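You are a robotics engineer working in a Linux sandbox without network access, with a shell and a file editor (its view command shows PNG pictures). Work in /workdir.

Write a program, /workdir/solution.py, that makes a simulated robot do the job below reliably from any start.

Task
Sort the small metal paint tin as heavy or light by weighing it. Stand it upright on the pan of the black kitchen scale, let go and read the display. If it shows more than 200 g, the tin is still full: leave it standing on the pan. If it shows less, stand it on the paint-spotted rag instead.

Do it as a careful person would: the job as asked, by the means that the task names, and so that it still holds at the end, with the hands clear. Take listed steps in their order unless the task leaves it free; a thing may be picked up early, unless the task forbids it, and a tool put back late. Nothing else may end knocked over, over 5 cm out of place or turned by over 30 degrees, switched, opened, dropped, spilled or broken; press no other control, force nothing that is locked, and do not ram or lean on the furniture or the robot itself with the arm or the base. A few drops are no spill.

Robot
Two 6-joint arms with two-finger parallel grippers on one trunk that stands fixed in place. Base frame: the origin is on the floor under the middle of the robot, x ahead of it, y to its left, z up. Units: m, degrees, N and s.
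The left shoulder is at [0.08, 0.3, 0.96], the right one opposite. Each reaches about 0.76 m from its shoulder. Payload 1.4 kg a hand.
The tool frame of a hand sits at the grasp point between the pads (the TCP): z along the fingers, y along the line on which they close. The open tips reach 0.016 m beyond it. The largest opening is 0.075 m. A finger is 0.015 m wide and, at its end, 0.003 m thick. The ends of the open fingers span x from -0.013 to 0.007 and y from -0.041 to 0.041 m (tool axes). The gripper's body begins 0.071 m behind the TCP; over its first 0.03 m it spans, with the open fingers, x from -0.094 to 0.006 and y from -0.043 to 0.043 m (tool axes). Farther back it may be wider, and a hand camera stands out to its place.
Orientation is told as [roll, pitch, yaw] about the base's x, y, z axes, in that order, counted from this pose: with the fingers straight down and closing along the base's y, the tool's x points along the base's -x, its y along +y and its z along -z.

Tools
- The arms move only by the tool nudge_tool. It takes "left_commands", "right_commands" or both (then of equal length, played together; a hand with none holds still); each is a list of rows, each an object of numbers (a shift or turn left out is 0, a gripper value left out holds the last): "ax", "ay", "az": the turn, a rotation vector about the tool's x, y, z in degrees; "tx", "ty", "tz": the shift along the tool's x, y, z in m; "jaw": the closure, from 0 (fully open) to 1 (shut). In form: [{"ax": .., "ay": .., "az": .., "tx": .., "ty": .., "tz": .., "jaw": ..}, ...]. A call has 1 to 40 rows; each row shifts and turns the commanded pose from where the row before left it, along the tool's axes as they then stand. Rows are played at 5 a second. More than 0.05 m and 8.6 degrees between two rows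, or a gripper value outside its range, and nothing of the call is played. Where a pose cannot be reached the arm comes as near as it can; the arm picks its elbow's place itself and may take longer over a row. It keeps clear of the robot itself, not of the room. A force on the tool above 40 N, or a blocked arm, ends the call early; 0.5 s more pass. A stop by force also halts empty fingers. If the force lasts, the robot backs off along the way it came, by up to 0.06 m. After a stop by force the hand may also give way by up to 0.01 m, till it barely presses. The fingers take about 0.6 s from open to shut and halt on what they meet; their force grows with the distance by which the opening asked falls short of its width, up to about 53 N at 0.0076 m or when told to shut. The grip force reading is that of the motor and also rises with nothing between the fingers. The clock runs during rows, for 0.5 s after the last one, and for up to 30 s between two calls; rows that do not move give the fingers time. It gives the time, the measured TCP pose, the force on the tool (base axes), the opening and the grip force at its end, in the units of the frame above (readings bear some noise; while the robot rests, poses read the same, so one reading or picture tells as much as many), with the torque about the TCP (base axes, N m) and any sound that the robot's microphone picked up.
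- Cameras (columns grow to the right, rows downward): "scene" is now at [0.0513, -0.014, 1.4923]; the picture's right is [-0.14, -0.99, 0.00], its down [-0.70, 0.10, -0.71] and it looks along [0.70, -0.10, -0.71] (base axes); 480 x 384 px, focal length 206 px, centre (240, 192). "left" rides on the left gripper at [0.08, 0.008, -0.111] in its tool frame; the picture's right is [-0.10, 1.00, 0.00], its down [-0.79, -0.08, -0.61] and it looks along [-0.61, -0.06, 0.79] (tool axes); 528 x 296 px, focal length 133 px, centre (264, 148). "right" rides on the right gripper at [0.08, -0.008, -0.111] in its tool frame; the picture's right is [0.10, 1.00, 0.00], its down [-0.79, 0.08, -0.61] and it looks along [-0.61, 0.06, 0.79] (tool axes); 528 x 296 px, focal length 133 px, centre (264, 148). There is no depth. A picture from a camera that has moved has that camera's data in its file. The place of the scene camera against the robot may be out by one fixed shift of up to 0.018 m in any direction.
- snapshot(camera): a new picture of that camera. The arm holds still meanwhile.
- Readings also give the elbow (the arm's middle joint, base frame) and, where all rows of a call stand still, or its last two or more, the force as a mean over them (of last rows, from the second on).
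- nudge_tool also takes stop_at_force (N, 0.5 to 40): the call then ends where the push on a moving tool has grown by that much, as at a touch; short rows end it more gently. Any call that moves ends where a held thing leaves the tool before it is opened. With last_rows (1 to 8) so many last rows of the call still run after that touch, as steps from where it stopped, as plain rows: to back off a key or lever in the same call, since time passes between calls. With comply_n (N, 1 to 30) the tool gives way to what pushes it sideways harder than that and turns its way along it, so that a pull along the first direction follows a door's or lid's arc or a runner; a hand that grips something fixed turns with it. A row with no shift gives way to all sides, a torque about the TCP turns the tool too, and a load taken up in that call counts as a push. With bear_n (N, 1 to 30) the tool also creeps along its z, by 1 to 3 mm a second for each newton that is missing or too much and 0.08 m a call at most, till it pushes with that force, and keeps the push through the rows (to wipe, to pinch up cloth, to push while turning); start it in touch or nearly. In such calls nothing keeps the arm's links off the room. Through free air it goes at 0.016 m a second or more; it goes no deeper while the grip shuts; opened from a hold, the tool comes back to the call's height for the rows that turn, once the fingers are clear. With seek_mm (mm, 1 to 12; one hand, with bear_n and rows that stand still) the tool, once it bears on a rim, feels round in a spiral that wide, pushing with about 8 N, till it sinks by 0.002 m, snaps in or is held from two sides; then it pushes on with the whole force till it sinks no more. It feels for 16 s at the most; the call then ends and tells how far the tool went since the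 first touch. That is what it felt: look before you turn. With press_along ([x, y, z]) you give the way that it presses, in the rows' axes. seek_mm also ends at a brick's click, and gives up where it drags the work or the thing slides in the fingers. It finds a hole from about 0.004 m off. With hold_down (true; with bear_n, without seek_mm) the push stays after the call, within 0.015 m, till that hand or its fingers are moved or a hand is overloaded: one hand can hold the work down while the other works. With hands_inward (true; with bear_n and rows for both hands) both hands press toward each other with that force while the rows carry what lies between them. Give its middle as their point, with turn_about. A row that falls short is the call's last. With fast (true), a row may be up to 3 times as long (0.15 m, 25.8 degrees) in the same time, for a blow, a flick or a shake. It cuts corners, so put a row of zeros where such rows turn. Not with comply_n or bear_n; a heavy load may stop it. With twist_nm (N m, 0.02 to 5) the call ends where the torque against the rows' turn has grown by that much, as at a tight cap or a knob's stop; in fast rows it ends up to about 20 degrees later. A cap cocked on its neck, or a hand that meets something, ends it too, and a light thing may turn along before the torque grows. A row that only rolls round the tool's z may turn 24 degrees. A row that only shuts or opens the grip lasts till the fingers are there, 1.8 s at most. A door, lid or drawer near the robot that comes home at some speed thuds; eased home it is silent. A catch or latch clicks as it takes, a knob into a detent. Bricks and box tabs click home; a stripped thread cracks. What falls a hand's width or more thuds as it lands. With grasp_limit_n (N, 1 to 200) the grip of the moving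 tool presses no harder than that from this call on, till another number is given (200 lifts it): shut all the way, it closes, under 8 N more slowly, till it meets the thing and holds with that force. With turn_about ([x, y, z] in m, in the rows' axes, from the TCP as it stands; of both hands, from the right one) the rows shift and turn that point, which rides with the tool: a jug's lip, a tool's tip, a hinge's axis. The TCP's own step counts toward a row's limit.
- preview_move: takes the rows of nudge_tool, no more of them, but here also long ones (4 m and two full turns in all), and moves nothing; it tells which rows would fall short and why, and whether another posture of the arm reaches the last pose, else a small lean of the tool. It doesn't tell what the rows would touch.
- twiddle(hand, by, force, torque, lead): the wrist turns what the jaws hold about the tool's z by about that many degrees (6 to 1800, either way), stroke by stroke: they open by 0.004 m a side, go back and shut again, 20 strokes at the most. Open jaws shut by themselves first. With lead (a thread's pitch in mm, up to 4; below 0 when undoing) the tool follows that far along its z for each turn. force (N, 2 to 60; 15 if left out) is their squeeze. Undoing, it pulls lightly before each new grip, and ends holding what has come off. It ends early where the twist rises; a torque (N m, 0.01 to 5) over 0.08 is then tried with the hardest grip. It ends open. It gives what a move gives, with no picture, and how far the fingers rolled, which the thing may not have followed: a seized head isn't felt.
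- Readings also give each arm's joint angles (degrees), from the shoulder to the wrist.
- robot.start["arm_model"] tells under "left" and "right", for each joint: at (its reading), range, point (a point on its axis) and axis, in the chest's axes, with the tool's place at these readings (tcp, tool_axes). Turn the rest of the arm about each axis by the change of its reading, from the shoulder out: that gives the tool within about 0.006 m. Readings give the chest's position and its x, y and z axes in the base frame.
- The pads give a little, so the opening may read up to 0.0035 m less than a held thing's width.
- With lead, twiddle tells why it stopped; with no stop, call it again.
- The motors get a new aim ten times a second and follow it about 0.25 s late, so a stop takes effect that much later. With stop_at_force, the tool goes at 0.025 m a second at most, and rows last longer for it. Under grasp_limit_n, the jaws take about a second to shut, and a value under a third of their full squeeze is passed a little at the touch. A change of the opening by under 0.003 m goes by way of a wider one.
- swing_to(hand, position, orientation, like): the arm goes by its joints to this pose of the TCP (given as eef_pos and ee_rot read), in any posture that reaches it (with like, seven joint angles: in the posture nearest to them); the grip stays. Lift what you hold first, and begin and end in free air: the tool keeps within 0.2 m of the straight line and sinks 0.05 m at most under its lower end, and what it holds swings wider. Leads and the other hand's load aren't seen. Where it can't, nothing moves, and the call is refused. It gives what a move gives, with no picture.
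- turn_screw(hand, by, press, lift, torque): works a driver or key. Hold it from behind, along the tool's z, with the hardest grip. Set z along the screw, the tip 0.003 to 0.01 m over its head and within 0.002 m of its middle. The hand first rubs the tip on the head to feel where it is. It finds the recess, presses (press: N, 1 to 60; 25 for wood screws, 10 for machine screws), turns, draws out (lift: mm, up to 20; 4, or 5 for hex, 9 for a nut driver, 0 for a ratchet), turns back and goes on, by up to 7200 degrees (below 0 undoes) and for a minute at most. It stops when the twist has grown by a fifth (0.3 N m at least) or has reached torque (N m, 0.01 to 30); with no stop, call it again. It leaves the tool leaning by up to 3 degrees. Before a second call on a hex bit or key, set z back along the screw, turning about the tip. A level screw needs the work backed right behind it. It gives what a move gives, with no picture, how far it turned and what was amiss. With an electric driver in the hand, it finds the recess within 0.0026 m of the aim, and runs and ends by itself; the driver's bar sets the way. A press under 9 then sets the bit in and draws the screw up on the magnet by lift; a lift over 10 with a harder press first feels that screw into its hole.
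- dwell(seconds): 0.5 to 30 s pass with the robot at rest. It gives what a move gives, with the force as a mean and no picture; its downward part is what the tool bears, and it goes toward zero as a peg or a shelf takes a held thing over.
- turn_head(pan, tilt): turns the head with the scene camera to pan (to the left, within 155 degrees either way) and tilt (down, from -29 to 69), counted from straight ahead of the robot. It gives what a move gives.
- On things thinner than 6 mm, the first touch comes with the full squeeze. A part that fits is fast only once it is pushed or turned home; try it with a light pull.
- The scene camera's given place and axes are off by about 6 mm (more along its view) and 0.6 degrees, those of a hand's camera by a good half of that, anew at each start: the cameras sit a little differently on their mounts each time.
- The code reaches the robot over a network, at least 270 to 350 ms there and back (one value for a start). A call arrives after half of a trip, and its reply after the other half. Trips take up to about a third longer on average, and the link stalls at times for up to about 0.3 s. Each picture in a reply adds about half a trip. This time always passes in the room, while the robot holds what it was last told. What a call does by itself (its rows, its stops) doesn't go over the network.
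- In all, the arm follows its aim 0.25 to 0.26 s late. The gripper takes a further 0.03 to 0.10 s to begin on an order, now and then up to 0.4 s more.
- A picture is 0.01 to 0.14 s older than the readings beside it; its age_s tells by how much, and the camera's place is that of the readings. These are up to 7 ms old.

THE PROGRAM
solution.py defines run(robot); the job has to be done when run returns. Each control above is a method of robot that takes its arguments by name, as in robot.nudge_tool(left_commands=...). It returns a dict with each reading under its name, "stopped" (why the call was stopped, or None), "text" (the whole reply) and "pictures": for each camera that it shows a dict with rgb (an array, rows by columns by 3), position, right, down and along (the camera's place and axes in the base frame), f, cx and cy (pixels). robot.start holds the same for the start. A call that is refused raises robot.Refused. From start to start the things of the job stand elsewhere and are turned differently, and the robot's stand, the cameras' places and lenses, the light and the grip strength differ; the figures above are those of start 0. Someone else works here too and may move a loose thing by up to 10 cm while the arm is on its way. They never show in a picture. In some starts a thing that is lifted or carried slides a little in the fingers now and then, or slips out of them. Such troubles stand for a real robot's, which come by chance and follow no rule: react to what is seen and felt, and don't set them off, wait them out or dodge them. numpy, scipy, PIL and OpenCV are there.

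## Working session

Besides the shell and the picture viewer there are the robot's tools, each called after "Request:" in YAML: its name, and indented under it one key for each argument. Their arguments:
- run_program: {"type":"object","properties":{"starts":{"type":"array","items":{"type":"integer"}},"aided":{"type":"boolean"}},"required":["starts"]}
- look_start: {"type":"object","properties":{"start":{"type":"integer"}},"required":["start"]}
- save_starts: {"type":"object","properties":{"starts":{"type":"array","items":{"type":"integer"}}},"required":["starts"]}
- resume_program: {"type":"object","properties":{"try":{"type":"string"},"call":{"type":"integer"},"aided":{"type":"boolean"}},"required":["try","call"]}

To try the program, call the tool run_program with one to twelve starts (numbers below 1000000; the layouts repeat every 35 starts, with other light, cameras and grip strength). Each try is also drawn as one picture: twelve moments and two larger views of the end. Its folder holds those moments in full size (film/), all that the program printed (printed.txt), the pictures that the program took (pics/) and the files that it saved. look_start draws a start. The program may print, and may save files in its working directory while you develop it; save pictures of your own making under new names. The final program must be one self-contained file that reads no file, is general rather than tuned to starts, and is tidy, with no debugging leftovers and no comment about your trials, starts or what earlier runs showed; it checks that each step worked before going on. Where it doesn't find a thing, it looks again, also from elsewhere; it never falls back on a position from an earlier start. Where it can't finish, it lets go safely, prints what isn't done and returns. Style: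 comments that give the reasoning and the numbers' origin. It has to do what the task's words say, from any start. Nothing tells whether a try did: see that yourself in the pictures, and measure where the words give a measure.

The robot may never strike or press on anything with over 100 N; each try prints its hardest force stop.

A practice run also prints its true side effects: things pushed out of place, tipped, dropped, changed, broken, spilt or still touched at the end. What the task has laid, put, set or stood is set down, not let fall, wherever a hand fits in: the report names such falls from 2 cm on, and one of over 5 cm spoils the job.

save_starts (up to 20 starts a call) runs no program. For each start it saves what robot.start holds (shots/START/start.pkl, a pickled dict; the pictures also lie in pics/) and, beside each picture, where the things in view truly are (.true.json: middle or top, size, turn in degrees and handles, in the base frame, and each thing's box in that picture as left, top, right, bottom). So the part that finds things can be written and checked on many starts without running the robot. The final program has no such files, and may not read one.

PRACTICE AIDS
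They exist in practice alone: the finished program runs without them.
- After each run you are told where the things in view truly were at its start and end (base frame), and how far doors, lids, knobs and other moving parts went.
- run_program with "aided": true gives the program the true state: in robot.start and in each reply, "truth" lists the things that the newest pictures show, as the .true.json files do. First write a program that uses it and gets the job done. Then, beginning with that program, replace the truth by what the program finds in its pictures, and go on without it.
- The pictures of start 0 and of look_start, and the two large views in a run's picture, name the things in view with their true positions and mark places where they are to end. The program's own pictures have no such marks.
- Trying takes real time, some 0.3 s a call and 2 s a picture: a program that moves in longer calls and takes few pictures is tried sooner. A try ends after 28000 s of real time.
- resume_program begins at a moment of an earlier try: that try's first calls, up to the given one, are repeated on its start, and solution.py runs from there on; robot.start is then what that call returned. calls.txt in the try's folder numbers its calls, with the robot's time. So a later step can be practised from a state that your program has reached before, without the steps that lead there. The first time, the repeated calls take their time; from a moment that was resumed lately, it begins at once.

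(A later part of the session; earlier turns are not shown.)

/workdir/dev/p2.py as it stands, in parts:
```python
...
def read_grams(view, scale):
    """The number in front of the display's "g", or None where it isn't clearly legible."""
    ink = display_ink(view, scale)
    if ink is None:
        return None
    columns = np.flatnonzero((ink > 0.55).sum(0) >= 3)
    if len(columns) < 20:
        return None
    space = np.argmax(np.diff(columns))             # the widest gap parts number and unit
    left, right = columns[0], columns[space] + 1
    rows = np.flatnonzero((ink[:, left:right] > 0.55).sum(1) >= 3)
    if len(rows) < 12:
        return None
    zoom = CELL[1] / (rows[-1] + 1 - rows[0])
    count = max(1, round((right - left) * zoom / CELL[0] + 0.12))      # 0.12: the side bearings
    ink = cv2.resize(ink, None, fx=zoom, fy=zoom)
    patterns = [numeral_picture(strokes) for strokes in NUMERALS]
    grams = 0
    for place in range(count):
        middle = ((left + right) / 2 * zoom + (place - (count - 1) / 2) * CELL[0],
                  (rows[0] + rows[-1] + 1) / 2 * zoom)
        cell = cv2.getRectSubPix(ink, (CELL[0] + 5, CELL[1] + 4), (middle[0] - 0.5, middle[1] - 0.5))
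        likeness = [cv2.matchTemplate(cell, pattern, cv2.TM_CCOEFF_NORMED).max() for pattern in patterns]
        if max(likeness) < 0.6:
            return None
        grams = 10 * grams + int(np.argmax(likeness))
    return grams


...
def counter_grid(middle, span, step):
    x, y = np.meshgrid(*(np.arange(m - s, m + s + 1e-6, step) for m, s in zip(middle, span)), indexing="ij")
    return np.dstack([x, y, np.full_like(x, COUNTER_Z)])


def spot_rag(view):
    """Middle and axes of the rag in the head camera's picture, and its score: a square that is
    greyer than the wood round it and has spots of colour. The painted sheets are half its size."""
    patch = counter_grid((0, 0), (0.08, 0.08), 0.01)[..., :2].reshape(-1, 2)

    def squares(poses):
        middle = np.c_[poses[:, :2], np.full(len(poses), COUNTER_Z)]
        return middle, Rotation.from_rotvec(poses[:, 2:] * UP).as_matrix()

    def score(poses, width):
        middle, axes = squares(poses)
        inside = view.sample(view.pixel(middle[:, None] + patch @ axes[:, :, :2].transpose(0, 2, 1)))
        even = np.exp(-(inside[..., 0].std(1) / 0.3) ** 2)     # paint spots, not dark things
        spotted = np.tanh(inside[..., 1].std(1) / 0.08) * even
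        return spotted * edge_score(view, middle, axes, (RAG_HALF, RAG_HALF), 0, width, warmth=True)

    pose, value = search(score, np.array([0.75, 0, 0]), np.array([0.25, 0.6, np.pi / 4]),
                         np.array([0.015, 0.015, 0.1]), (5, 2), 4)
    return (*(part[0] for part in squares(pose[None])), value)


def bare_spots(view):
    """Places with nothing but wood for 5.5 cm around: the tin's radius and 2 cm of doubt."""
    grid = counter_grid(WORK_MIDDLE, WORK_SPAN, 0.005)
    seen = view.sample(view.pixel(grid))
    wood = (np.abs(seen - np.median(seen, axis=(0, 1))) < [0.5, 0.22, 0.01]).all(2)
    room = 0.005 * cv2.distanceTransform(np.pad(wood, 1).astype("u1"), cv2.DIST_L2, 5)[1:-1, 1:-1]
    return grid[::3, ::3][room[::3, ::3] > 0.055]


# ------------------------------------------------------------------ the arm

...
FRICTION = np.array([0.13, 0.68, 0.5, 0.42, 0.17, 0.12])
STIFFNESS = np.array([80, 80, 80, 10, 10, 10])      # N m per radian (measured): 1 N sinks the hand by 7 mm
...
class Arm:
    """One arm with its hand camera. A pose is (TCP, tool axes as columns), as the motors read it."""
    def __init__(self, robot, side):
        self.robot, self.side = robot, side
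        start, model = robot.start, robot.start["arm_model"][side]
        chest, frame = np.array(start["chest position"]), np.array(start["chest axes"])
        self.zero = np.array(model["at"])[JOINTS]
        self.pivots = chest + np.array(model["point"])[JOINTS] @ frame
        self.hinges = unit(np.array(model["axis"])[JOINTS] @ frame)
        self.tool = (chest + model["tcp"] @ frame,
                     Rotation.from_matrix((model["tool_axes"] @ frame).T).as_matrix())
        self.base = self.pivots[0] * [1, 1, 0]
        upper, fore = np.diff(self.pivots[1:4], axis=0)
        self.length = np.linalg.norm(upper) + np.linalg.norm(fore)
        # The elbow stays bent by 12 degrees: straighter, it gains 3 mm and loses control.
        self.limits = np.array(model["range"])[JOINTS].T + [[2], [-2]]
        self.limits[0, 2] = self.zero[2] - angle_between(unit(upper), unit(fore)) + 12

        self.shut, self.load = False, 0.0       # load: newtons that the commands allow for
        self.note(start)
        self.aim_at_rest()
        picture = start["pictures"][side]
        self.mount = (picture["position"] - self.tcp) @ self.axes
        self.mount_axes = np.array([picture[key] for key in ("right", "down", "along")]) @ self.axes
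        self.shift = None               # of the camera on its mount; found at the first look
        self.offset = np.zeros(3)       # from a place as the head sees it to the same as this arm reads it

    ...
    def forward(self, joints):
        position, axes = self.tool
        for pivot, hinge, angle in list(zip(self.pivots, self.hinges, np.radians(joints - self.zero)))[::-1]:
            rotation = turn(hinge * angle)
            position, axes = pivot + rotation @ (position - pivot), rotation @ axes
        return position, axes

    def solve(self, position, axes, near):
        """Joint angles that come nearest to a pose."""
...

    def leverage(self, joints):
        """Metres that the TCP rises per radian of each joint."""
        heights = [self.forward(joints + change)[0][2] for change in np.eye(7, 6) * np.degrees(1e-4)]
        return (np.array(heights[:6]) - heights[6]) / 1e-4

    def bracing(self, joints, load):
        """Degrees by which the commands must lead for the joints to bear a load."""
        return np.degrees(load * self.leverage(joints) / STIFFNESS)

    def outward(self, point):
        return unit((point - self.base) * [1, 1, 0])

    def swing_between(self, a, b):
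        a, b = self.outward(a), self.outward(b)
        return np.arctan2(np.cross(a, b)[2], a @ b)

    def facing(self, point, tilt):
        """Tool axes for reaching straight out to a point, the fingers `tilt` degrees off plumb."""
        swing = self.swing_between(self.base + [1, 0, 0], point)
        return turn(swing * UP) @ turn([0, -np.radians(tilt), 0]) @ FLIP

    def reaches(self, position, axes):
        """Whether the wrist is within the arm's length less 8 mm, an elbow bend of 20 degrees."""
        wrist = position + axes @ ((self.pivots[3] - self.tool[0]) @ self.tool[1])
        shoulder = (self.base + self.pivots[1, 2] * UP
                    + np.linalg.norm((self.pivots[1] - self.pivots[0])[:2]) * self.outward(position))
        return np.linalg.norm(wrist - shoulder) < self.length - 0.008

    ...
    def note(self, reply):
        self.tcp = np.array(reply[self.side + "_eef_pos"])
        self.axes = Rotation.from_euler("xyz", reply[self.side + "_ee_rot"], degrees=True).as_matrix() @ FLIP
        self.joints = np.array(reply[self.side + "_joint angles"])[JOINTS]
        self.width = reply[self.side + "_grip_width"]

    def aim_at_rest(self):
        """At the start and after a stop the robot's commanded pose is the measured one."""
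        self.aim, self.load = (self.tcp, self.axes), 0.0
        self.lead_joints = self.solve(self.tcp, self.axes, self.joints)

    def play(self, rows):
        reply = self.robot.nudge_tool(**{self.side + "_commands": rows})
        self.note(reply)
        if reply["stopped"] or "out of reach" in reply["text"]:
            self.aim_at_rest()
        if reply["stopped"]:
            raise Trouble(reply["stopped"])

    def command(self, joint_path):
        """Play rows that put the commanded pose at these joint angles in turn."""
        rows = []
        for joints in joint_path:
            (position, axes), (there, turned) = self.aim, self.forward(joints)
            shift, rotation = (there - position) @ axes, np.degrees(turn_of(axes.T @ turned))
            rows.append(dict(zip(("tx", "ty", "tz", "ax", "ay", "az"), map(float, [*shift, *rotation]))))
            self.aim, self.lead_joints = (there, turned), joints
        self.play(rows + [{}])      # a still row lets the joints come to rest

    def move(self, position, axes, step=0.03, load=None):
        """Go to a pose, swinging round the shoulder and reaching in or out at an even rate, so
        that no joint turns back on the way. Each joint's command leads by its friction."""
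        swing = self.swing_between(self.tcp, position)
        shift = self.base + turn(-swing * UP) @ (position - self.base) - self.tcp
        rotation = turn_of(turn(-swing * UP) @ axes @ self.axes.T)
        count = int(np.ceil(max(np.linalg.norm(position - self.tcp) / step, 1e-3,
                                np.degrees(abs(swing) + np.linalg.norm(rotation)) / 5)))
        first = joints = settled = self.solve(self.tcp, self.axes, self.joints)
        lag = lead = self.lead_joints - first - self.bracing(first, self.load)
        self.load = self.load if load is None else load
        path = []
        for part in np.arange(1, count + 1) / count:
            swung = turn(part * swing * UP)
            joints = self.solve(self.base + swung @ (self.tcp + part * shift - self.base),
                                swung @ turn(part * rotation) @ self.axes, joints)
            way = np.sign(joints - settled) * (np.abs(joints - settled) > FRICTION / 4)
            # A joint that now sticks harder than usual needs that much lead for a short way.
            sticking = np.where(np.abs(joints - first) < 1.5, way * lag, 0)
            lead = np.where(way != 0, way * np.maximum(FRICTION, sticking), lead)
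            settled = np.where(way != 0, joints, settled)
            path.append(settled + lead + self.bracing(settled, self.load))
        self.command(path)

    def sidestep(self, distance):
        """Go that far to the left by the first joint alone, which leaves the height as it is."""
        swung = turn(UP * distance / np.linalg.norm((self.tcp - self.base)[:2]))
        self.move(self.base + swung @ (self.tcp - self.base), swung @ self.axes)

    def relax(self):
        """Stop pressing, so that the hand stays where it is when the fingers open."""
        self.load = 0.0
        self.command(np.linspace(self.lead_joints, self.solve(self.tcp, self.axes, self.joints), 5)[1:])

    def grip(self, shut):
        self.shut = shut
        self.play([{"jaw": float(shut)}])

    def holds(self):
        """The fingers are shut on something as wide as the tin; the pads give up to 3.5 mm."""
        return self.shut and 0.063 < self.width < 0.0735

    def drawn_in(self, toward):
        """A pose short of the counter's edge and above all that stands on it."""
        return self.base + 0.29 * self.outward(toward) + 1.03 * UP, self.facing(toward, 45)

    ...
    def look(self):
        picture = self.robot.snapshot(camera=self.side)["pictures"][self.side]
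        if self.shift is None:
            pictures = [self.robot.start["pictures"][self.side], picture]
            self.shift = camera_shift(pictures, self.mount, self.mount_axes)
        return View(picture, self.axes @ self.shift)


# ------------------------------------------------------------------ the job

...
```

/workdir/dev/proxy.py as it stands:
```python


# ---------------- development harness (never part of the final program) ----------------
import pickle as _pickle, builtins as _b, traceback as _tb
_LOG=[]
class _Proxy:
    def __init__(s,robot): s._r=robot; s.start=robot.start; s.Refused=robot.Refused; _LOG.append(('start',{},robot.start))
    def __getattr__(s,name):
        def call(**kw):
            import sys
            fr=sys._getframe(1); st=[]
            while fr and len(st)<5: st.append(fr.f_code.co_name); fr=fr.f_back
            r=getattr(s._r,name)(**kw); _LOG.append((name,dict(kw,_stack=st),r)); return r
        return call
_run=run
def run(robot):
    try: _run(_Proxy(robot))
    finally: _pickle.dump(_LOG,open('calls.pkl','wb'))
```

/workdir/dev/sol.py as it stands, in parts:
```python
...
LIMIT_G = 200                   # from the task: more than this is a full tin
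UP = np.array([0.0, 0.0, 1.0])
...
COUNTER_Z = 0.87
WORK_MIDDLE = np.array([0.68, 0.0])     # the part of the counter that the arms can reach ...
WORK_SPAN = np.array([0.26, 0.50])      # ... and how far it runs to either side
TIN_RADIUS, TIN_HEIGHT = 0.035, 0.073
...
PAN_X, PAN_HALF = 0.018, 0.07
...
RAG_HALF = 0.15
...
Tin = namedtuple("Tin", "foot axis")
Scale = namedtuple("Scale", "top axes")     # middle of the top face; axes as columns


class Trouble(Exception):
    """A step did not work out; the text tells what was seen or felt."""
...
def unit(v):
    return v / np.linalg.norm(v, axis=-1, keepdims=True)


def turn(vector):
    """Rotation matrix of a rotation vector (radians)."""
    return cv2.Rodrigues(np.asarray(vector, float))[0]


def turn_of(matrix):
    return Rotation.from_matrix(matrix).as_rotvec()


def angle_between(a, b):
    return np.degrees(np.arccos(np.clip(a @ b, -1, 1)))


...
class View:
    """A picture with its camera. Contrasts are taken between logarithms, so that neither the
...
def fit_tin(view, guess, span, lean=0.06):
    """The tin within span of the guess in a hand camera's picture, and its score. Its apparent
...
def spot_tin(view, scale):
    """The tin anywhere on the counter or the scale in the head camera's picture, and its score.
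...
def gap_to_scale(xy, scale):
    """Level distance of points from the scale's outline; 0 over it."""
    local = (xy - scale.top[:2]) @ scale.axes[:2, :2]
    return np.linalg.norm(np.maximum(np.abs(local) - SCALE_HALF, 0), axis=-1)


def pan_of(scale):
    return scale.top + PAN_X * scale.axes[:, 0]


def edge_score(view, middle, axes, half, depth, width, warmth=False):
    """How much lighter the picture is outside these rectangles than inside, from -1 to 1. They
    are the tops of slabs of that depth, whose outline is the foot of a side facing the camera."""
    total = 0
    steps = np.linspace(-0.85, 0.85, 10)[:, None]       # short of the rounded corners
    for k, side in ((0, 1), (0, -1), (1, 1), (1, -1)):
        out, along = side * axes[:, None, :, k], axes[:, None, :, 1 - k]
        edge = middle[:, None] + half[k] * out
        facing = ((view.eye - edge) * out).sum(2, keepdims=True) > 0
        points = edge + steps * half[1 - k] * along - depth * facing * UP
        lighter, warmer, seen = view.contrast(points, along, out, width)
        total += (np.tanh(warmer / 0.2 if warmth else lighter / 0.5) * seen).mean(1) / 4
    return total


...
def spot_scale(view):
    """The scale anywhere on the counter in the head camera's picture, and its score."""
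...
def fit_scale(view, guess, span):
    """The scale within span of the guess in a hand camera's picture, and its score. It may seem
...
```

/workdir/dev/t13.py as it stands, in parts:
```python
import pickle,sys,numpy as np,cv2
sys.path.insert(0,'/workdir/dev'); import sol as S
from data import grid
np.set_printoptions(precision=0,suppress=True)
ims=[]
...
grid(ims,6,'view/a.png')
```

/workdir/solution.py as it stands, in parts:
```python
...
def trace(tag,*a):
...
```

View /workdir/view/a.png

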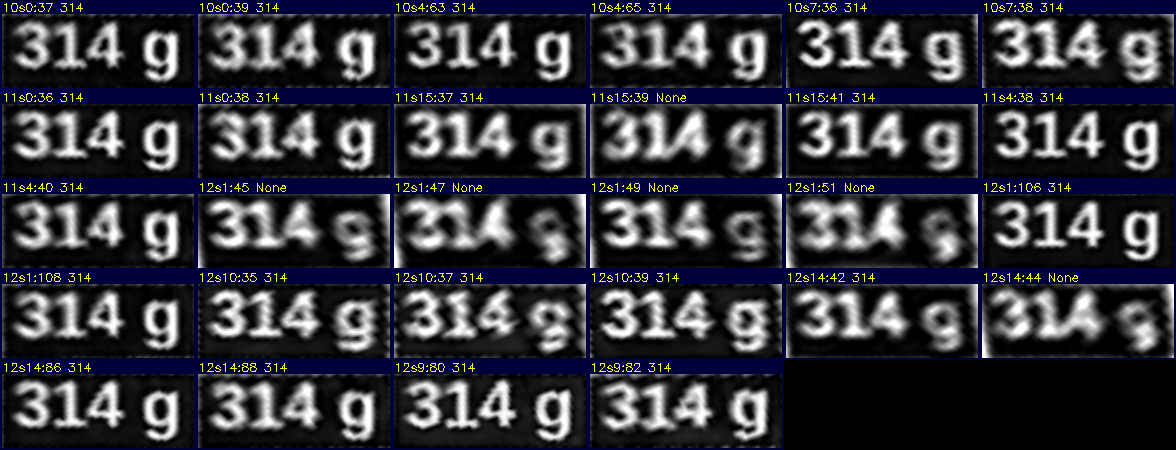

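```bash
cd /workdir && cp dev/p2.py dev/p2_old.py && python - <<'E'
src=open('dev/p2.py').read()
a=src.index('# ------------------------------------------------------------------ the arm')
b=src.index('# ------------------------------------------------------------------ the job')
open('dev/p2.py','w').write(src[:a].rstrip('\n')+'\n')
open('dev/p3.py','w').write('\n\n'+src[a:b].rstrip('\n')+'\n')
E
python - <<'E'
import re
p='/workdir/dev/p3.py'; s=open(p).read()
old=s[s.index('    def command(self, joint_path):'):s.index('    def sidestep(')]
new='''    def command(self, joint_path):
        """Play rows that put the commanded pose at these joint angles in turn."""
        rows = []
        for goal in joint_path:
            # A row may span 5 cm and 8.6 degrees: 4 cm, and 8 degrees of all joints, is within it.
            parts = 1 + int(max(np.linalg.norm(self.forward(goal)[0] - self.aim[0]) / 0.04,
                                np.linalg.norm(turn_of(self.aim[1].T @ self.forward(goal)[1])) / 0.13))
            for joints in np.linspace(self.commanded, goal, parts + 1)[1:]:
                (position, axes), (there, turned) = self.aim, self.forward(joints)
                step = np.r_[(there - position) @ axes, np.degrees(turn_of(axes.T @ turned))]
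                rows.append(dict(zip(("tx", "ty", "tz", "ax", "ay", "az"), step.tolist())))
                self.aim, self.commanded = (there, turned), joints
        rows.append({})     # a still row lets the joints come to rest
        for first in range(0, len(rows), 40):
            self.play(rows[first:first + 40])

    def move(self, position, axes, step=0.03, more_load=0.0):
        """Go to a pose, swinging round the shoulder and reaching in or out at an even rate, so
        that no joint turns back on the way. Each joint's command leads by its friction and by
        what the load bends it; more_load is taken up little by little on the way."""
        swing = self.swing_between(self.tcp, position)
        shift = self.base + turn(-swing * UP) @ (position - self.base) - self.tcp
        rotation = turn_of(turn(-swing * UP) @ axes @ self.axes.T)
        count = int(np.ceil(max(np.linalg.norm(position - self.tcp) / step, 1e-3,
                                np.degrees(abs(swing) + np.linalg.norm(rotation)) / 5)))
        first = joints = settled = self.posture()
        lag = self.lead = self.commanded - first - self.bracing(first, self.load)
        path = []
        for part in np.arange(1, count + 1) / count:
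            swung = turn(part * swing * UP)
            joints = self.solve(self.base + swung @ (self.tcp + part * shift - self.base),
                                swung @ turn(part * rotation) @ self.axes, joints)
            way = np.sign(joints - settled) * (np.abs(joints - settled) > FRICTION / 4)
            # A joint that now sticks harder than usual needs that much lead for a short way.
            sticking = np.where(np.abs(joints - first) < 1.5, way * lag, 0)
            self.lead = np.where(way != 0, way * np.maximum(FRICTION, sticking), self.lead)
            settled = np.where(way != 0, joints, settled)
            path.append(settled + self.lead + self.bracing(settled, self.load + part * more_load))
        self.load += more_load
        self.command(path)

    def feel_load(self):
        """Take the load from how far the joints trail their commands beyond their friction."""
        joints = self.posture()
        per_newton = self.bracing(joints, 1.0)
        self.load = (self.commanded - joints - self.lead) @ per_newton / (per_newton @ per_newton)

'''
s=s.replace(old,new)
s=s.replace('''        self.aim, self.load = (self.tcp, self.axes), 0.0
        self.lead_joints = self.solve(self.tcp, self.axes, self.joints)''','''        self.aim, self.commanded = (self.tcp, self.axes), self.posture()
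        self.lead = np.zeros(6)         # degrees by which the commands allow for friction
        self.load = 0.0                 # newtons that they allow for''')
s=s.replace("self.command(np.linspace(self.lead_joints, self.solve(self.tcp, self.axes, self.joints), 5)[1:])","self.command(np.linspace(self.commanded, self.posture(), 5)[1:])")
s=s.replace("        self.shut, self.load = False, 0.0       # load: newtons that the commands allow for\n","        self.shut = False\n")
s=s.replace('''    def leverage(self, joints):
        """Metres that the TCP rises per radian of each joint."""
        heights = [self.forward(joints + change)[0][2] for change in np.eye(7, 6) * np.degrees(1e-4)]
        return (np.array(heights[:6]) - heights[6]) / 1e-4

    def bracing(self, joints, load):
        """Degrees by which the commands must lead for the joints to bear a load."""
        return np.degrees(load * self.leverage(joints) / STIFFNESS)
''','''    def posture(self):
        """The present joint angles, taken from the pose, which is read more finely."""
        return self.solve(self.tcp, self.axes, self.joints)

    def bracing(self, joints, load):
        """Degrees by which the commands must lead for the joints to bear a load (newtons)."""
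        rise = [self.forward(joints + np.degrees(change))[0][2] for change in 1e-4 * np.eye(6)]
        lever = (np.array(rise) - self.forward(joints)[0][2]) / 1e-4
        return np.degrees(load * lever / STIFFNESS)
''')
open(p,'w').write(s)

p='/workdir/dev/p2.py'; s=open(p).read()
s=s.replace('''    columns = np.flatnonzero((ink > 0.55).sum(0) >= 3)
''','''    # Blur darkens the display's border, so the outer 3 mm and the outer millimetre don't count.
    dark = np.pad(ink[6:-6, 2:-2] > 0.55, ((6, 6), (2, 2)))
    columns = np.flatnonzero(dark.sum(0) >= 3)
''')
s=s.replace('''    rows = np.flatnonzero((ink[:, left:right] > 0.55).sum(1) >= 3)
''','''    rows = 2 + np.flatnonzero((ink[2:-2, left + 4:right] > 0.55).sum(1) >= 3)
''')
open(p,'w').write(s)
E
cat > dev/p4.py <<'E'


# ------------------------------------------------------------------ planning a move

# The hand reaches farther the nearer to level it is, but its camera, which hangs under the
# wrist, then comes closer to the counter. So the least tilt that reaches is taken.
TILTS = range(45, 70, 3)
LENS_HEIGHT = 0.033             # the camera's housing ends 1 cm under the lens; the rest is for doubt
CARRY_Z = COUNTER_Z + 0.041     # the tin's foot passes 2 cm over the scale
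PAN_SLACK = 0.018               # half of the room that the tin has on the pan

Plan = namedtuple("Plan", "arm tilt goal")


def grip_pose(arm, tin, tilt):
    """The pose that holds a tin 6 mm behind the pads' middle, well above its centre of mass and
    high enough up to keep the camera off what the tin stands on."""
    axes = arm.facing(tin.foot, tilt)
    lean = (tin.axis @ axes[:, 1]) * axes[:, 1]
    axes = turn(np.cross(UP, lean)) @ axes          # the pads lie flat on the tin's sides
    height = max(0.050, LENS_HEIGHT - (axes @ (arm.mount + [0, 0, 0.006]))[2])
    return tin.foot + height * tin.axis + 0.006 * axes[:, 2], axes


def can_hold(arm, foot, tilt, scale):
    """Whether the arm can hold the tin at this place and draw back 8 cm from it, with its
    camera 4 cm aside of the scale or well above it."""
    if not arm.reaches(*grip_pose(arm, Tin(foot + arm.offset, UP), tilt)):
        return False
    position, axes = grip_pose(arm, Tin(foot, UP), tilt)
    lens = position + axes @ arm.mount
    track = lens - np.linspace(0, 0.08, 5)[:, None] * arm.outward(foot)
    return gap_to_scale(track[:, :2], scale).min() > 0.04 or lens[2] > scale.top[2] + LENS_HEIGHT - 0.001


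def can_deliver(arm, goal, tilt, scale):
    return all(can_hold(arm, foot, tilt, scale) for foot in (np.r_[goal[:2], CARRY_Z], goal))


def plan_move(arms, foot, goal, slack, scale):
    """The arm and tilt that take the tin from foot to goal, or None. The farther the arm must
    stretch, the more of the slack is used to bring the goal toward it."""
    for tilt in TILTS:
        for arm in arms:
            nearer = goal - slack * (tilt - TILTS[0]) / (TILTS[-1] - TILTS[0]) * arm.outward(goal)
            if can_hold(arm, foot, tilt, scale) and can_deliver(arm, nearer, tilt, scale):
                return Plan(arm, tilt, nearer)
    return None


def plan_handover(arms, foot, goal, slack, scale, view):
    """The move to a bare spot from which the other arm can go on to the goal: the one that
    stretches the arms least, a degree of tilt weighing as much as 10 cm of way."""
    choices = []
    for spot in bare_spots(view):
        first = plan_move(arms, foot, spot, 0, scale)
        second = first and plan_move(arms, spot, goal, slack, scale)
        if second:
            choices.append((first.tilt + second.tilt + 10 * np.linalg.norm(spot - foot), first))
    if not choices:
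        raise Trouble("no arm reaches that far")
    return min(choices, key=lambda choice: choice[0])[1]


# ------------------------------------------------------------------ the job

# Each lies between the scores of the thing itself and those of look-alikes. Where the tin is
# only followed from one picture to the next there are no look-alikes, and less will do.
SURE_TIN, FOLLOWED_TIN, SURE_SCALE, SURE_RAG = 2.75, 2.1, 0.62, 0.2
ROUNDS = 12     # the longest way, with two handovers, takes six; the rest is for mishaps


class Job:
    def __init__(self, robot):
        self.robot = robot
        self.arms = [Arm(robot, side) for side in ("right", "left")]
        self.head = None
        self.grams = None

    # --- the head's view

    def head_view(self, direction=(5, 45)):
        if direction != self.head:
            self.robot.turn_head(pan=direction[0], tilt=direction[1])
            self.head = direction
        return View(self.robot.snapshot(camera="scene")["pictures"]["scene"])

    def look_round(self):
        """Pictures with the arms drawn in; then from other angles, with the arms swung aside."""
        for aside, direction in ((0, (5, 45)), (0.5, (20, 50)), (0.5, (-15, 38))):
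            for arm in self.arms:
                self.park(arm, aside)
            yield self.head_view(direction)

    def survey(self):
        for view in self.look_round():
            scale, sure = spot_scale(view)
            if sure > SURE_SCALE:
                tin, sure = spot_tin(view, scale)
                if sure > SURE_TIN:
                    return view, tin, scale
        raise Trouble("the scale and an upright tin are not both in sight")

    def find_rag(self):
        for view in self.look_round():
            rag, sure = spot_rag(view)
            if sure > SURE_RAG:
                return rag
        raise Trouble("the rag is not in sight")

    # --- getting clear

    def park(self, arm, aside=0.0):
        """Bring the empty hand back by the way it came: out from round the tin, up, in, aside."""
        out = arm.outward(arm.tcp)
        if (arm.tcp - arm.base) @ out > 0.38 and arm.tcp[2] < 1.0:
            arm.move(arm.tcp - 0.05 * out + 0.012 * UP, arm.axes, 0.01)
            arm.move(np.r_[(arm.tcp - 0.04 * out)[:2], 1.03], arm.facing(arm.tcp, 45))
        for toward in (arm.tcp, arm.base + [1, aside * np.sign(arm.base[1]), 0]):
            position, axes = arm.drawn_in(toward)
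            if np.linalg.norm(position - arm.tcp) > 0.025:
                arm.move(position, axes)

    def let_go(self):
        """Open the hands; what is still between the fingers is first stood down on the spot."""
        for arm in self.arms:
            if arm.shut and arm.width > 0.02:
                self.set_down(arm, arm.tcp[2] - 0.02)
            elif arm.shut:
                arm.grip(False)

    # --- taking the tin

    def approach(self, arm, tin, scale):
        """Look down on the tin from 20 cm off. Gives it as the arm reads it, and so ties the
        arm's readings to the head's view. That needs the tin to be where the head saw it."""
        foot = tin.foot + arm.offset
        arm.move(*arm.drawn_in(foot))
        arm.move(foot - 0.13 * arm.outward(foot) + 0.15 * UP, arm.facing(foot, 45))
        seen, sure = fit_tin(arm.look(), Tin(foot, UP), (0.06, 0.06, 0.035), 0.12)
        again, sure_again = spot_tin(self.head_view(self.head), scale)
        if sure_again > SURE_TIN and np.linalg.norm(again.foot - tin.foot) > 0.012:
            raise Trouble("the head sees the tin in another place")
        if sure < SURE_TIN or np.linalg.norm((seen.foot - tin.foot)[:2]) > 0.045:
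            raise Trouble("the hand camera doesn't see the tin where the head did")
        arm.offset = seen.foot - tin.foot
        return seen

    def follow(self, arm, tin, lean=0.06):
        """The tin in a new picture, within 2 cm of where it is expected."""
        seen, sure = fit_tin(arm.look(), tin, (0.02, 0.02, 0.02), lean)
        if sure < FOLLOWED_TIN or np.linalg.norm((seen.foot - tin.foot)[:2]) > 0.025:
            raise Trouble("the hand camera has lost the tin")
        return seen

    def line_up(self, arm, tin, tilt, back, play):
        """Bring the open fingers to `back` short of the grip, till the picture shows them within
        `play` of it sideways. Twice that will do if the joints stick."""
        for attempt in range(8):
            position, axes = grip_pose(arm, tin, tilt)
            out = arm.outward(tin.foot)
            error = position - back * out - arm.tcp
            left = error @ np.cross(UP, out)
            allowed = 1 if attempt < 5 else 2
            if attempt == 0 or abs(error[2]) > allowed * (play + 0.003):
                arm.move(position - back * out, axes, 0.015)
            elif abs(left) > allowed * play:
                arm.sidestep(left)
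            else:
                return tin
            tin = self.follow(arm, tin)
        raise Trouble("the fingers don't line up with the tin")

    def take(self, arm, tin, tilt):
        """Slide the fingers round the tin and shut them. Gives the tin as it is then held."""
        tin = self.line_up(arm, tin, tilt, 0.07, 0.005)
        tin = self.line_up(arm, tin, tilt, 0.032, 0.0013)   # the fingers clear it by 2.5 mm a side
        for _ in range(4):
            out = arm.outward(arm.tcp)
            error = grip_pose(arm, tin, tilt)[0] - arm.tcp
            if error @ out < 0.005:
                break
            arm.move(arm.tcp + (error @ out) * out + error[2] * UP, arm.axes, 0.006)
            tin = self.follow(arm, tin)
        else:
            raise Trouble("the fingers don't get round the tin")
        arm.grip(True)
        if not arm.holds():
            raise Trouble(f"the fingers shut to {arm.width:.3f} m, which is not the tin")
        return self.follow(arm, tin)

    # --- carrying and setting down

    def bring(self, arm, held, foot, axes, step, more_load=0.0):
        """Bring the held tin's foot to a place, with the tool at these axes swung toward it.
        The tin is looked at after each move: if it hangs lower, the hand goes higher."""
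        for _ in range(3):
            before = (arm.tcp, arm.axes)
            axes = turn(arm.swing_between(arm.base + axes[:, 2], foot) * UP) @ axes
            arm.move(foot + axes @ arm.axes.T @ (arm.tcp - held.foot), axes, step, more_load)
            if not arm.holds():
                raise Trouble("the tin has left the fingers")
            arm.feel_load()
            turned, more_load = arm.axes @ before[1].T, 0.0
            held = self.follow(arm, Tin(arm.tcp + turned @ (held.foot - before[0]), turned @ held.axis), 0.12)
            if abs(held.foot[2] - foot[2]) < 0.007:
                break
        if held.foot[2] < foot[2] - 0.015:
            raise Trouble("the tin doesn't come up high enough to pass over the scale")
        return held

    def carry(self, arm, held, goal, axes):
        """Carry the tin to above the goal: 2 cm to try how it hangs, then 9 cm at a time."""
        start, end = held.foot, np.r_[goal[:2], CARRY_Z] + arm.offset
        way = np.linalg.norm(end - start)
        for gone in np.linspace(min(0.02, way), way, 1 + int(np.ceil(max(way - 0.02, 0) / 0.09))):
            held = self.bring(arm, held, np.r_[(start + gone * unit(end - start))[:2], end[2]], axes, 0.02)
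        return held

    def set_down(self, arm, height):
        """Lower the tin till it stands, expected at this height of the TCP, and let go. The force
        reading is too noisy for that; but the hand stops sinking while its command goes on."""
        position, axes = arm.tcp.copy(), arm.axes
        for position[2] in min(position[2] - 0.004, height + 0.004) - 0.006 * np.arange(9):
            arm.move(position, axes, 0.004)
            if arm.tcp[2] - position[2] > 0.008:
                break
        arm.relax()
        arm.grip(False)

    def move_tin(self, view, tin, scale, goal, slack=0.0):
        """Stand the tin at the goal or, if no one arm can, where the other can take it over."""
        plan = plan_move(self.arms, tin.foot, goal, slack, scale)
        if plan is None:
            plan = plan_handover(self.arms, tin.foot, goal, slack, scale, view)
            goal, slack = plan.goal, 0.0
        arm = plan.arm
        seen = self.approach(arm, tin, scale)
        plan = plan_move([arm], tin.foot, goal, slack, scale)
        if plan is None:
            raise Trouble("the way is longer than it looked")
        held = self.take(arm, seen, plan.tilt)
        arm.offset = held.foot - tin.foot

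        # A tin that seems to lean by less than the readings' error stands plumb: carry it so.
        axes = arm.axes if angle_between(held.axis, UP) < 9 else arm.facing(held.foot, plan.tilt)
        # Higher up the arm reaches 12 mm less far. The limit weight is the first guess of the load.
        lifted = np.r_[tin.foot[:2], CARRY_Z] + arm.offset - 0.012 * arm.outward(held.foot)
        held = self.bring(arm, held, lifted, axes, 0.006, LIMIT_G * 0.00981)
        goal = plan.goal
        held = self.carry(arm, held, goal, axes)

        if gap_to_scale(goal[:2], scale) == 0:
            again, sure = spot_scale(self.head_view(self.head))
            if sure > SURE_SCALE and np.linalg.norm(again.top - scale.top) > 0.02:
                print("The scale has been moved.")
                goal = pan_of(again) - PAN_SLACK / 2 * arm.outward(again.top)
                goal = goal if can_deliver(arm, goal, plan.tilt, again) else tin.foot
                held = self.carry(arm, held, goal, axes)
        self.set_down(arm, arm.tcp[2] + goal[2] + arm.offset[2] - held.foot[2])

    # --- weighing

    def read_scale(self, tin, scale):
        """Read the display with the nearer hand's camera, the open fingers short of the tin and
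        above the scale, till two pictures from different places agree."""
        arm = min(self.arms, key=lambda arm: np.linalg.norm(scale.top - arm.base))
        foot = self.approach(arm, tin, scale).foot
        scale, readings = Scale(scale.top + arm.offset, scale.axes), []
        for back, up in ((0.075, 0.085), (0.065, 0.07), (0.08, 0.065), (0.07, 0.055), (0.09, 0.08)):
            position = foot - back * arm.outward(foot) + up * UP
            # The steeper the hand, the more squarely its camera looks down on the display.
            tilt = next((t for t in range(36, 60, 3) if arm.reaches(position, arm.facing(foot, t))), 60)
            arm.move(position, arm.facing(foot, tilt), 0.015)
            view = arm.look()
            seen, sure = fit_scale(view, scale, (0.04, 0.04, 0.015))
            grams = read_grams(view, seen) if sure > SURE_SCALE else None
            if grams and grams in readings:
                return grams
            readings.append(grams)
        raise Trouble(f"the display gives no clear weight: {readings}")

    def place_on_rag(self, rag, scale):
        """A reachable place on the rag: as deep in as the whole foot needs, if the arm gets that
        far, and otherwise near the scale, which keeps the arm away from the sink's side."""
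        spots = counter_grid(rag.middle[:2], (1.5 * RAG_HALF,) * 2, 0.008).reshape(-1, 3)
        depth = depth_in_rag(spots, rag)
        merit = np.minimum(depth, TIN_RADIUS + 0.015) - 0.15 * np.linalg.norm(spots - scale.top, axis=1)
        for index in np.argsort(-merit):
            if depth[index] > 0.015 and any(can_deliver(arm, spots[index], TILTS[-1], scale) for arm in self.arms):
                return spots[index]
        raise Trouble("the rag is out of reach")

    # --- the whole

    def step(self):
        """Clear the hands, look how things stand and do what comes next; True if nothing does."""
        self.let_go()
        view, tin, scale = self.survey()
        if self.grams is not None and self.grams <= LIMIT_G:
            rag = self.find_rag()
            if depth_in_rag(tin.foot, rag) > 0.005:
                return True
            self.move_tin(view, tin, scale, self.place_on_rag(rag, scale))
        elif not on_pan(tin, scale):
            self.move_tin(view, tin, scale, pan_of(scale), PAN_SLACK)
        elif self.grams is None:
            self.grams = self.read_scale(tin, scale)
            print(f"The display shows {self.grams} g.")
        else:
            return True
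        return False

    def sort(self):
        for _ in range(ROUNDS):
            try:
                if self.step():
                    print("Done: the tin is", "full and stands on the pan." if self.grams > LIMIT_G
                          else "light and stands on the rag.")
                    return
            except (Trouble, self.robot.Refused) as trouble:
                print("Looking again:", trouble)
        print("Not done: the tin", "is not weighed." if self.grams is None
              else f"weighs {self.grams} g but is not seen standing where it belongs.")
        try:
            self.let_go()
            for arm in self.arms:
                self.park(arm)
        except (Trouble, self.robot.Refused) as trouble:
            print("The hands may not be clear:", trouble)


def run(robot):
    Job(robot).sort()
E
python - <<'E'
p='/workdir/dev/p1.py'; s=open(p).read()
s=s.replace('''Scale = namedtuple("Scale", "top axes")     # middle of the top face; axes as columns
''','''Scale = namedtuple("Scale", "top axes")     # middle of the top face; axes as columns
Rag = namedtuple("Rag", "middle axes")
''')
s=s.replace('''def edge_score(''','''def on_pan(tin, scale):
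    """Whether the tin's whole foot is on the pan, with 5 mm to spare for the error of seeing."""
    return np.abs((tin.foot - pan_of(scale)) @ scale.axes)[:2].max() < PAN_HALF - TIN_RADIUS - 0.005


def edge_score(''')
open(p,'w').write(s)
p='/workdir/dev/p2.py'; s=open(p).read()
s=s.replace("    return (*(part[0] for part in squares(pose[None])), value)\n",'''    return Rag(*(part[0] for part in squares(pose[None]))), value


def depth_in_rag(points, rag):
    """How far points lie inside the rag's edge; below zero outside it."""
    return RAG_HALF - np.abs((points - rag.middle) @ rag.axes)[..., :2].max(-1)
''')
s=s.replace("Middle and axes of the rag in the head camera's picture","The rag in the head camera's picture")
s=s.replace('''    """Places with nothing but wood for 5.5 cm around: the tin's radius and 2 cm of doubt."""
    grid = counter_grid(WORK_MIDDLE, WORK_SPAN, 0.005)''','''    """Places with nothing but wood for 5.5 cm around: the tin's radius and 2 cm of doubt. The
    nearest 8 cm are left out, where the wooden drawers or floor could pass for the counter."""
    grid = counter_grid(WORK_MIDDLE, WORK_SPAN - [0.08, 0], 0.005)''')
open(p,'w').write(s)
E
cat > dev/build.sh <<'E'
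cd /workdir; cat dev/p1.py dev/p2.py dev/p3.py dev/p4.py > dev/sol.py; cat dev/sol.py dev/trace.py $1 dev/proxy.py > solution.py
E
cat > dev/trace.py <<'E'


# ---------------- development harness (never part of the final program) ----------------
def _note(*a):
    np.set_printoptions(precision=1,suppress=True,linewidth=200)
    ck=[r['clock'] for n,kw,r in _LOG if isinstance(r,dict) and r.get('clock') is not None][-1]
    print('%3d %5.1f'%(len(_LOG)-1,ck),*a,file=open('notes.txt','a'))
def _true():
    T={}
    for n,kw,r in _LOG:
        for t in (r.get('truth') or []) if isinstance(r,dict) else []: T[t['name']]=t
    return T
def _wrap(owner,name,after):
    f=owner[name] if isinstance(owner,dict) else getattr(owner,name)
    def g(*a,**k):
        r=f(*a,**k); np.set_printoptions(precision=1,suppress=True,linewidth=200); after(r,*a,**k); return r
    if isinstance(owner,dict): owner[name]=g
    else: setattr(owner,name,g)
_ARM=[None]
def _t_look(r,arm): _ARM[0]=arm
def _t_fit(r,*a,**k):
    import sys
    arm=_ARM[0]; tin,sure=r; o=arm.outward(arm.tcp); B=np.array([o,np.cross(UP,o),UP]); tt=_true().get('small enamel tin')
    who=[n for n in (sys._getframe(i).f_code.co_name for i in range(2,6)) if n in('approach','line_up','take','bring')][0]
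    _note(who[:5].ljust(5),arm.side[0],B@(tin.foot-arm.tcp)*1e3,np.degrees(B@tin.axis)[:2],'%.2f'%sure,('w %.4f N %.1f'%(arm.width,arm.load)) if arm.shut else '',('T %s %s'%((np.array(tt['centre'])*1e3).astype(int),tt['tilt'])) if tt else '')
def _t_tin(r,view,scale):
    T=_true(); d=r[0].foot-pan_of(scale); tr=''
    if 'small enamel tin' in T and 'kitchen scale pan' in T: tr=(np.array(T['small enamel tin']['centre'])-T['kitchen scale pan']['top'])[:2]*1e3
    _note('HEAD tin %.2f'%r[1],d[:2]*1e3,tr)
_wrap(Arm,'look',_t_look); _wrap(globals(),'fit_tin',_t_fit); _wrap(globals(),'spot_tin',_t_tin)
_wrap(globals(),'spot_scale',lambda r,v:_note('HEAD scale %.2f'%r[1],r[0].top[:2]*1e3))
_wrap(globals(),'spot_rag',lambda r,v:_note('HEAD rag %.2f'%r[1],r[0].middle[:2]*1e3))
_wrap(globals(),'fit_scale',lambda r,*a:_note('scale %.2f'%r[1]))
_wrap(globals(),'read_grams',lambda r,*a:_note('read',r))
_wrap(Job,'take',lambda r,j,arm,tin,tilt:_note('TAKEN',arm.side,tilt,arm.offset*1e3))
_wrap(Job,'set_down',lambda r,j,arm,h:_note('DOWN %.1f'%((arm.tcp[2]-h)*1e3)))
E
sh dev/build.sh; python dev/t13.py | cut -d' ' -f1-3 | tr '\n' ';'
```

```text
10s0:37 0.90 314;10s0:39 0.89 314;10s4:63 0.86 314;10s4:65 0.90 314;10s7:36 0.89 314;10s7:38 0.90 314;11s0:36 0.92 314;11s0:38 0.84 314;11s15:37 0.88 314;11s15:39 0.78 314;11s15:41 0.86 314;11s4:38 0.91 314;11s4:40 0.85 314;12s1:45 0.84 314;12s1:47 0.76 None;12s1:49 0.83 314;12s1:51 0.83 None;12s1:106 0.99 314;12s1:108 0.93 314;12s10:35 0.88 314;12s10:37 0.81 314;12s10:39 0.89 314;12s14:42 0.81 314;12s14:44 0.75 314;12s14:86 0.94 314;12s14:88 0.88 314;12s9:80 1.02 314;12s9:82 1.01 314;
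```

```bash
cd /workdir && python - <<'E'
p='/workdir/dev/p4.py'; s=open(p).read()
s=s.replace('''        for _ in range(3):
            before = (arm.tcp, arm.axes)
            axes = turn(arm.swing_between(arm.base + axes[:, 2], foot) * UP) @ axes
''','''        axes = turn(arm.swing_between(arm.base + np.cross(axes[:, 1], UP), foot) * UP) @ axes
        for _ in range(3):
            before = (arm.tcp, arm.axes)
''')
open(p,'w').write(s)
E
sh dev/build.sh; cat > dev/t14.py <<'E'
import pickle,sys,glob,numpy as np
sys.path.insert(0,'/workdir/dev'); import sol as S
from multiprocessing import Pool
def one(f):
    L=pickle.load(open(f,'rb')); out=[]
    class Rb: start=L[0][2]
    A={s:S.Arm(Rb,s) for s in('left','right')}; k=0
    for i,(n,kw,r) in enumerate(L):
        if r.get('left_eef_pos') is not None:
            for a in A.values(): a.note(r)
        if n=='snapshot' and 'line_up' in kw['_stack']:
            k+=1
            if k%3: continue
            a=A[kw['camera']]; v=S.View(r['pictures'][a.side]); o=a.outward(a.tcp); l=np.cross(S.UP,o)
            for side in (-0.09,0.09):
                out.append(S.fit_tin(v,S.Tin(a.tcp+0.05*o+side*l-0.05*S.UP,S.UP),(0.02,)*3)[1])
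    return out
if __name__=='__main__':
    R=np.sort(sum(Pool(2).map(one,sorted(glob.glob('runs/012*/calls.pkl'))),[])); print(R.round(2))
E
python dev/t14.py
```

```text
[0.8  0.92 0.98 0.99 1.   1.07 1.11 1.12 1.14 1.15 1.16 1.16 1.17 1.18
 1.22 1.23 1.24 1.26 1.27 1.27 1.29 1.3  1.31 1.33 1.33 1.33 1.39 1.39
 1.39 1.41 1.46 1.5  1.51 1.67 1.93 2.1 ]
```

Request:
run_program:
  starts: [3,17,18,6]
  aided: true

```text
start 3: the program ran to its end; ended at 248 s after 126 calls; force stops 0; side effects: none; picture: runs/014_start3/film.png
truly, at the start (base frame, m): small enamel tin middle [0.698, 0.101, 0.905], turned 97.0 degrees; kitchen scale pan top [0.738, -0.128, 0.888], turned -90.0 degrees; kitchen scale tare button middle [0.634, -0.183, 0.889], slid to -0.0 (shut 0.0, open 0.002); painted sheet middle [0.68, -0.41, 0.87], its own corners [[0.746, -0.52, 0.87], [0.761, -0.31, 0.871], [0.614, -0.3, 0.87], [0.599, -0.51, 0.87]], 100% lying open; paint palette middle [0.7, 0.212, 0.875], turned 0.0 degrees; measuring jug middle [0.7, 0.393, 0.942], turned 90.0 degrees; lid middle [0.698, 0.101, 0.943], turned 97.0 degrees; kitchen scale middle [0.72, -0.128, 0.879], turned -90.0 degrees; left cupboard door middle [0.559, 0.349, 0.491], turned to 0.0 degrees (shut 0.0, open 108.0)
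truly, at the end (base frame, m): small enamel tin middle [0.727, -0.127, 0.923], turned 75.0 degrees; kitchen scale pan top [0.738, -0.128, 0.888], turned -90.0 degrees; kitchen scale tare button middle [0.634, -0.183, 0.889], slid to -0.0 (shut 0.0, open 0.002); measuring jug middle [0.7, 0.393, 0.942], turned 90.0 degrees; painted sheet middle [0.68, -0.41, 0.87], its own corners [[0.746, -0.52, 0.87], [0.761, -0.31, 0.871], [0.614, -0.3, 0.87], [0.599, -0.51, 0.87]], 100% lying open; paint palette middle [0.7, 0.212, 0.875], turned 0.0 degrees; lid middle [0.727, -0.127, 0.961], turned 75.0 degrees; kitchen scale middle [0.72, -0.128, 0.879], turned -90.0 degrees
truly, parts that move: kitchen scale tare button slides from 0 (shut) to 2 (open) mm: -0 at the start, -0 to -0 on the way, -0 at the end; left cupboard door turns from 0 (shut) to 108 (open) degrees: 0 at the start, 0 to 0 on the way, 0 at the end; right cupboard door turns from 0 (shut) to 108 (open) degrees: 0 at the start, 0 to 0 on the way, 0 at the end
Looking again: stopped in row 9 (right hand): the held thing left the tool; the commanded pose is now the measured one
Looking again: stopped in row 9 (right hand): the held thing left the tool; the commanded pose is now the measured one
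The display shows 314 g.
Done: the tin is full and stands on the pan.

start 17: the program ran to its end; ended at 109 s after 56 calls; force stops 0; side effects: none; picture: runs/014_start17/film.png
truly, at the start (base frame, m): small enamel tin middle [0.747, 0.17, 0.905], turned 138.0 degrees; kitchen scale pan top [0.695, -0.04, 0.888], turned -90.0 degrees; paint palette middle [0.657, 0.3, 0.875], turned 0.0 degrees; kitchen scale tare button middle [0.591, -0.095, 0.889], slid to -0.0 (shut 0.0, open 0.002); painted sheet middle [0.68, -0.36, 0.87], its own corners [[0.746, -0.47, 0.87], [0.761, -0.26, 0.871], [0.614, -0.25, 0.87], [0.599, -0.46, 0.87]], 100% lying open; measuring jug middle [0.657, 0.48, 0.942], turned 90.0 degrees; lid middle [0.747, 0.17, 0.943], turned 138.0 degrees; kitchen scale middle [0.677, -0.04, 0.879], turned -90.0 degrees; top drawer middle [0.744, -0.52, 0.744], slid to 0.0 (shut 0.0, open 0.445); left cupboard door middle [0.559, 0.399, 0.491], turned to 0.0 degrees (shut 0.0, open 108.0)
truly, at the end (base frame, m): small enamel tin middle [0.686, -0.032, 0.923], turned 121.0 degrees; kitchen scale pan top [0.695, -0.04, 0.888], turned -90.0 degrees; kitchen scale tare button middle [0.591, -0.095, 0.889], slid to -0.0 (shut 0.0, open 0.002); paint palette middle [0.657, 0.3, 0.875], turned 0.0 degrees; measuring jug middle [0.657, 0.48, 0.942], turned 90.0 degrees; painted sheet middle [0.68, -0.36, 0.87], its own corners [[0.746, -0.47, 0.87], [0.761, -0.26, 0.871], [0.614, -0.25, 0.87], [0.599, -0.46, 0.87]], 100% lying open; lid middle [0.686, -0.032, 0.961], turned 121.0 degrees; kitchen scale middle [0.677, -0.04, 0.879], turned -90.0 degrees
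truly, parts that move: kitchen scale tare button slides from 0 (shut) to 2 (open) mm: -0 at the start, -0 to -0 on the way, -0 at the end; top drawer slides from 0 (shut) to 445 (open) mm: 0 at the start, 0 to 0 on the way, 0 at the end; left cupboard door turns from 0 (shut) to 108 (open) degrees: 0 at the start, 0 to 0 on the way, 0 at the end
The display shows 314 g.
Done: the tin is full and stands on the pan.

start 18: the program ran to its end; ended at 166 s after 93 calls; force stops 0; side effects: none; picture: runs/014_start18/film.png
truly, at the start (base frame, m): small enamel tin middle [0.659, -0.016, 0.905], turned -138.0 degrees; kitchen scale pan top [0.688, -0.191, 0.888], turned -90.0 degrees; kitchen scale tare button middle [0.584, -0.246, 0.889], slid to -0.0 (shut 0.0, open 0.002); measuring jug middle [0.65, 0.329, 0.942], turned 90.0 degrees; painted sheet middle [0.63, -0.46, 0.87], its own corners [[0.696, -0.57, 0.87], [0.711, -0.36, 0.871], [0.564, -0.35, 0.87], [0.549, -0.56, 0.87]], 100% lying open; kitchen scale middle [0.67, -0.191, 0.879], turned -90.0 degrees; paint palette middle [0.65, 0.149, 0.875], turned 0.0 degrees; lid middle [0.659, -0.016, 0.943], turned -138.0 degrees; left cupboard door middle [0.509, 0.299, 0.491], turned to 0.0 degrees (shut 0.0, open 108.0)
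truly, at the end (base frame, m): small enamel tin middle [0.688, -0.185, 0.923], turned -157.0 degrees; kitchen scale pan top [0.688, -0.191, 0.888], turned -90.0 degrees; kitchen scale tare button middle [0.584, -0.246, 0.889], slid to -0.0 (shut 0.0, open 0.002); measuring jug middle [0.65, 0.329, 0.942], turned 90.0 degrees; painted sheet middle [0.63, -0.46, 0.87], its own corners [[0.696, -0.57, 0.87], [0.711, -0.36, 0.871], [0.564, -0.35, 0.87], [0.549, -0.56, 0.87]], 100% lying open; lid middle [0.688, -0.185, 0.961], turned -157.0 degrees; paint palette middle [0.65, 0.149, 0.875], turned 0.0 degrees; kitchen scale middle [0.67, -0.191, 0.879], turned -90.0 degrees
truly, parts that move: kitchen scale tare button slides from 0 (shut) to 2 (open) mm: -0 at the start, -0 to -0 on the way, -0 at the end; left cupboard door turns from 0 (shut) to 108 (open) degrees: 0 at the start, 0 to 0 on the way, 0 at the end; right cupboard door turns from 0 (shut) to 108 (open) degrees: 0 at the start, 0 to 0 on the way, 0 at the end
The display shows 314 g.
Done: the tin is full and stands on the pan.

start 6: the program ran to its end; ended at 95 s after 50 calls; force stops 0; side effects: none; picture: runs/014_start6/film.png
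truly, at the start (base frame, m): small enamel tin middle [0.608, -0.075, 0.905], turned 95.0 degrees; kitchen scale pan top [0.688, -0.218, 0.888], turned -90.0 degrees; kitchen scale tare button middle [0.584, -0.273, 0.889], slid to -0.0 (shut 0.0, open 0.002); measuring jug middle [0.65, 0.302, 0.942], turned 90.0 degrees; painted sheet middle [0.63, -0.46, 0.87], its own corners [[0.696, -0.57, 0.87], [0.711, -0.36, 0.871], [0.564, -0.35, 0.87], [0.549, -0.56, 0.87]], 100% lying open; kitchen scale middle [0.67, -0.218, 0.879], turned -90.0 degrees; paint palette middle [0.65, 0.122, 0.875], turned 0.0 degrees; lid middle [0.608, -0.075, 0.943], turned 95.0 degrees; left cupboard door middle [0.509, 0.299, 0.491], turned to 0.0 degrees (shut 0.0, open 108.0)
truly, at the end (base frame, m): small enamel tin middle [0.69, -0.221, 0.923], turned 80.0 degrees; kitchen scale pan top [0.688, -0.218, 0.888], turned -90.0 degrees; kitchen scale tare button middle [0.584, -0.273, 0.889], slid to -0.0 (shut 0.0, open 0.002); measuring jug middle [0.65, 0.302, 0.942], turned 90.0 degrees; lid middle [0.69, -0.221, 0.961], turned 80.0 degrees; painted sheet middle [0.63, -0.46, 0.87], its own corners [[0.696, -0.57, 0.87], [0.711, -0.36, 0.871], [0.564, -0.35, 0.87], [0.549, -0.56, 0.87]], 100% lying open; kitchen scale middle [0.67, -0.218, 0.879], turned -90.0 degrees; paint palette middle [0.65, 0.122, 0.875], turned 0.0 degrees
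truly, parts that move: kitchen scale tare button slides from 0 (shut) to 2 (open) mm: -0 at the start, -0 to -0 on the way, -0 at the end; left cupboard door turns from 0 (shut) to 108 (open) degrees: 0 at the start, 0 to 0 on the way, 0 at the end; right cupboard door turns from 0 (shut) to 108 (open) degrees: 0 at the start, 0 to 0 on the way, 0 at the end
The display shows 314 g.
Done: the tin is full and stands on the pan.
```

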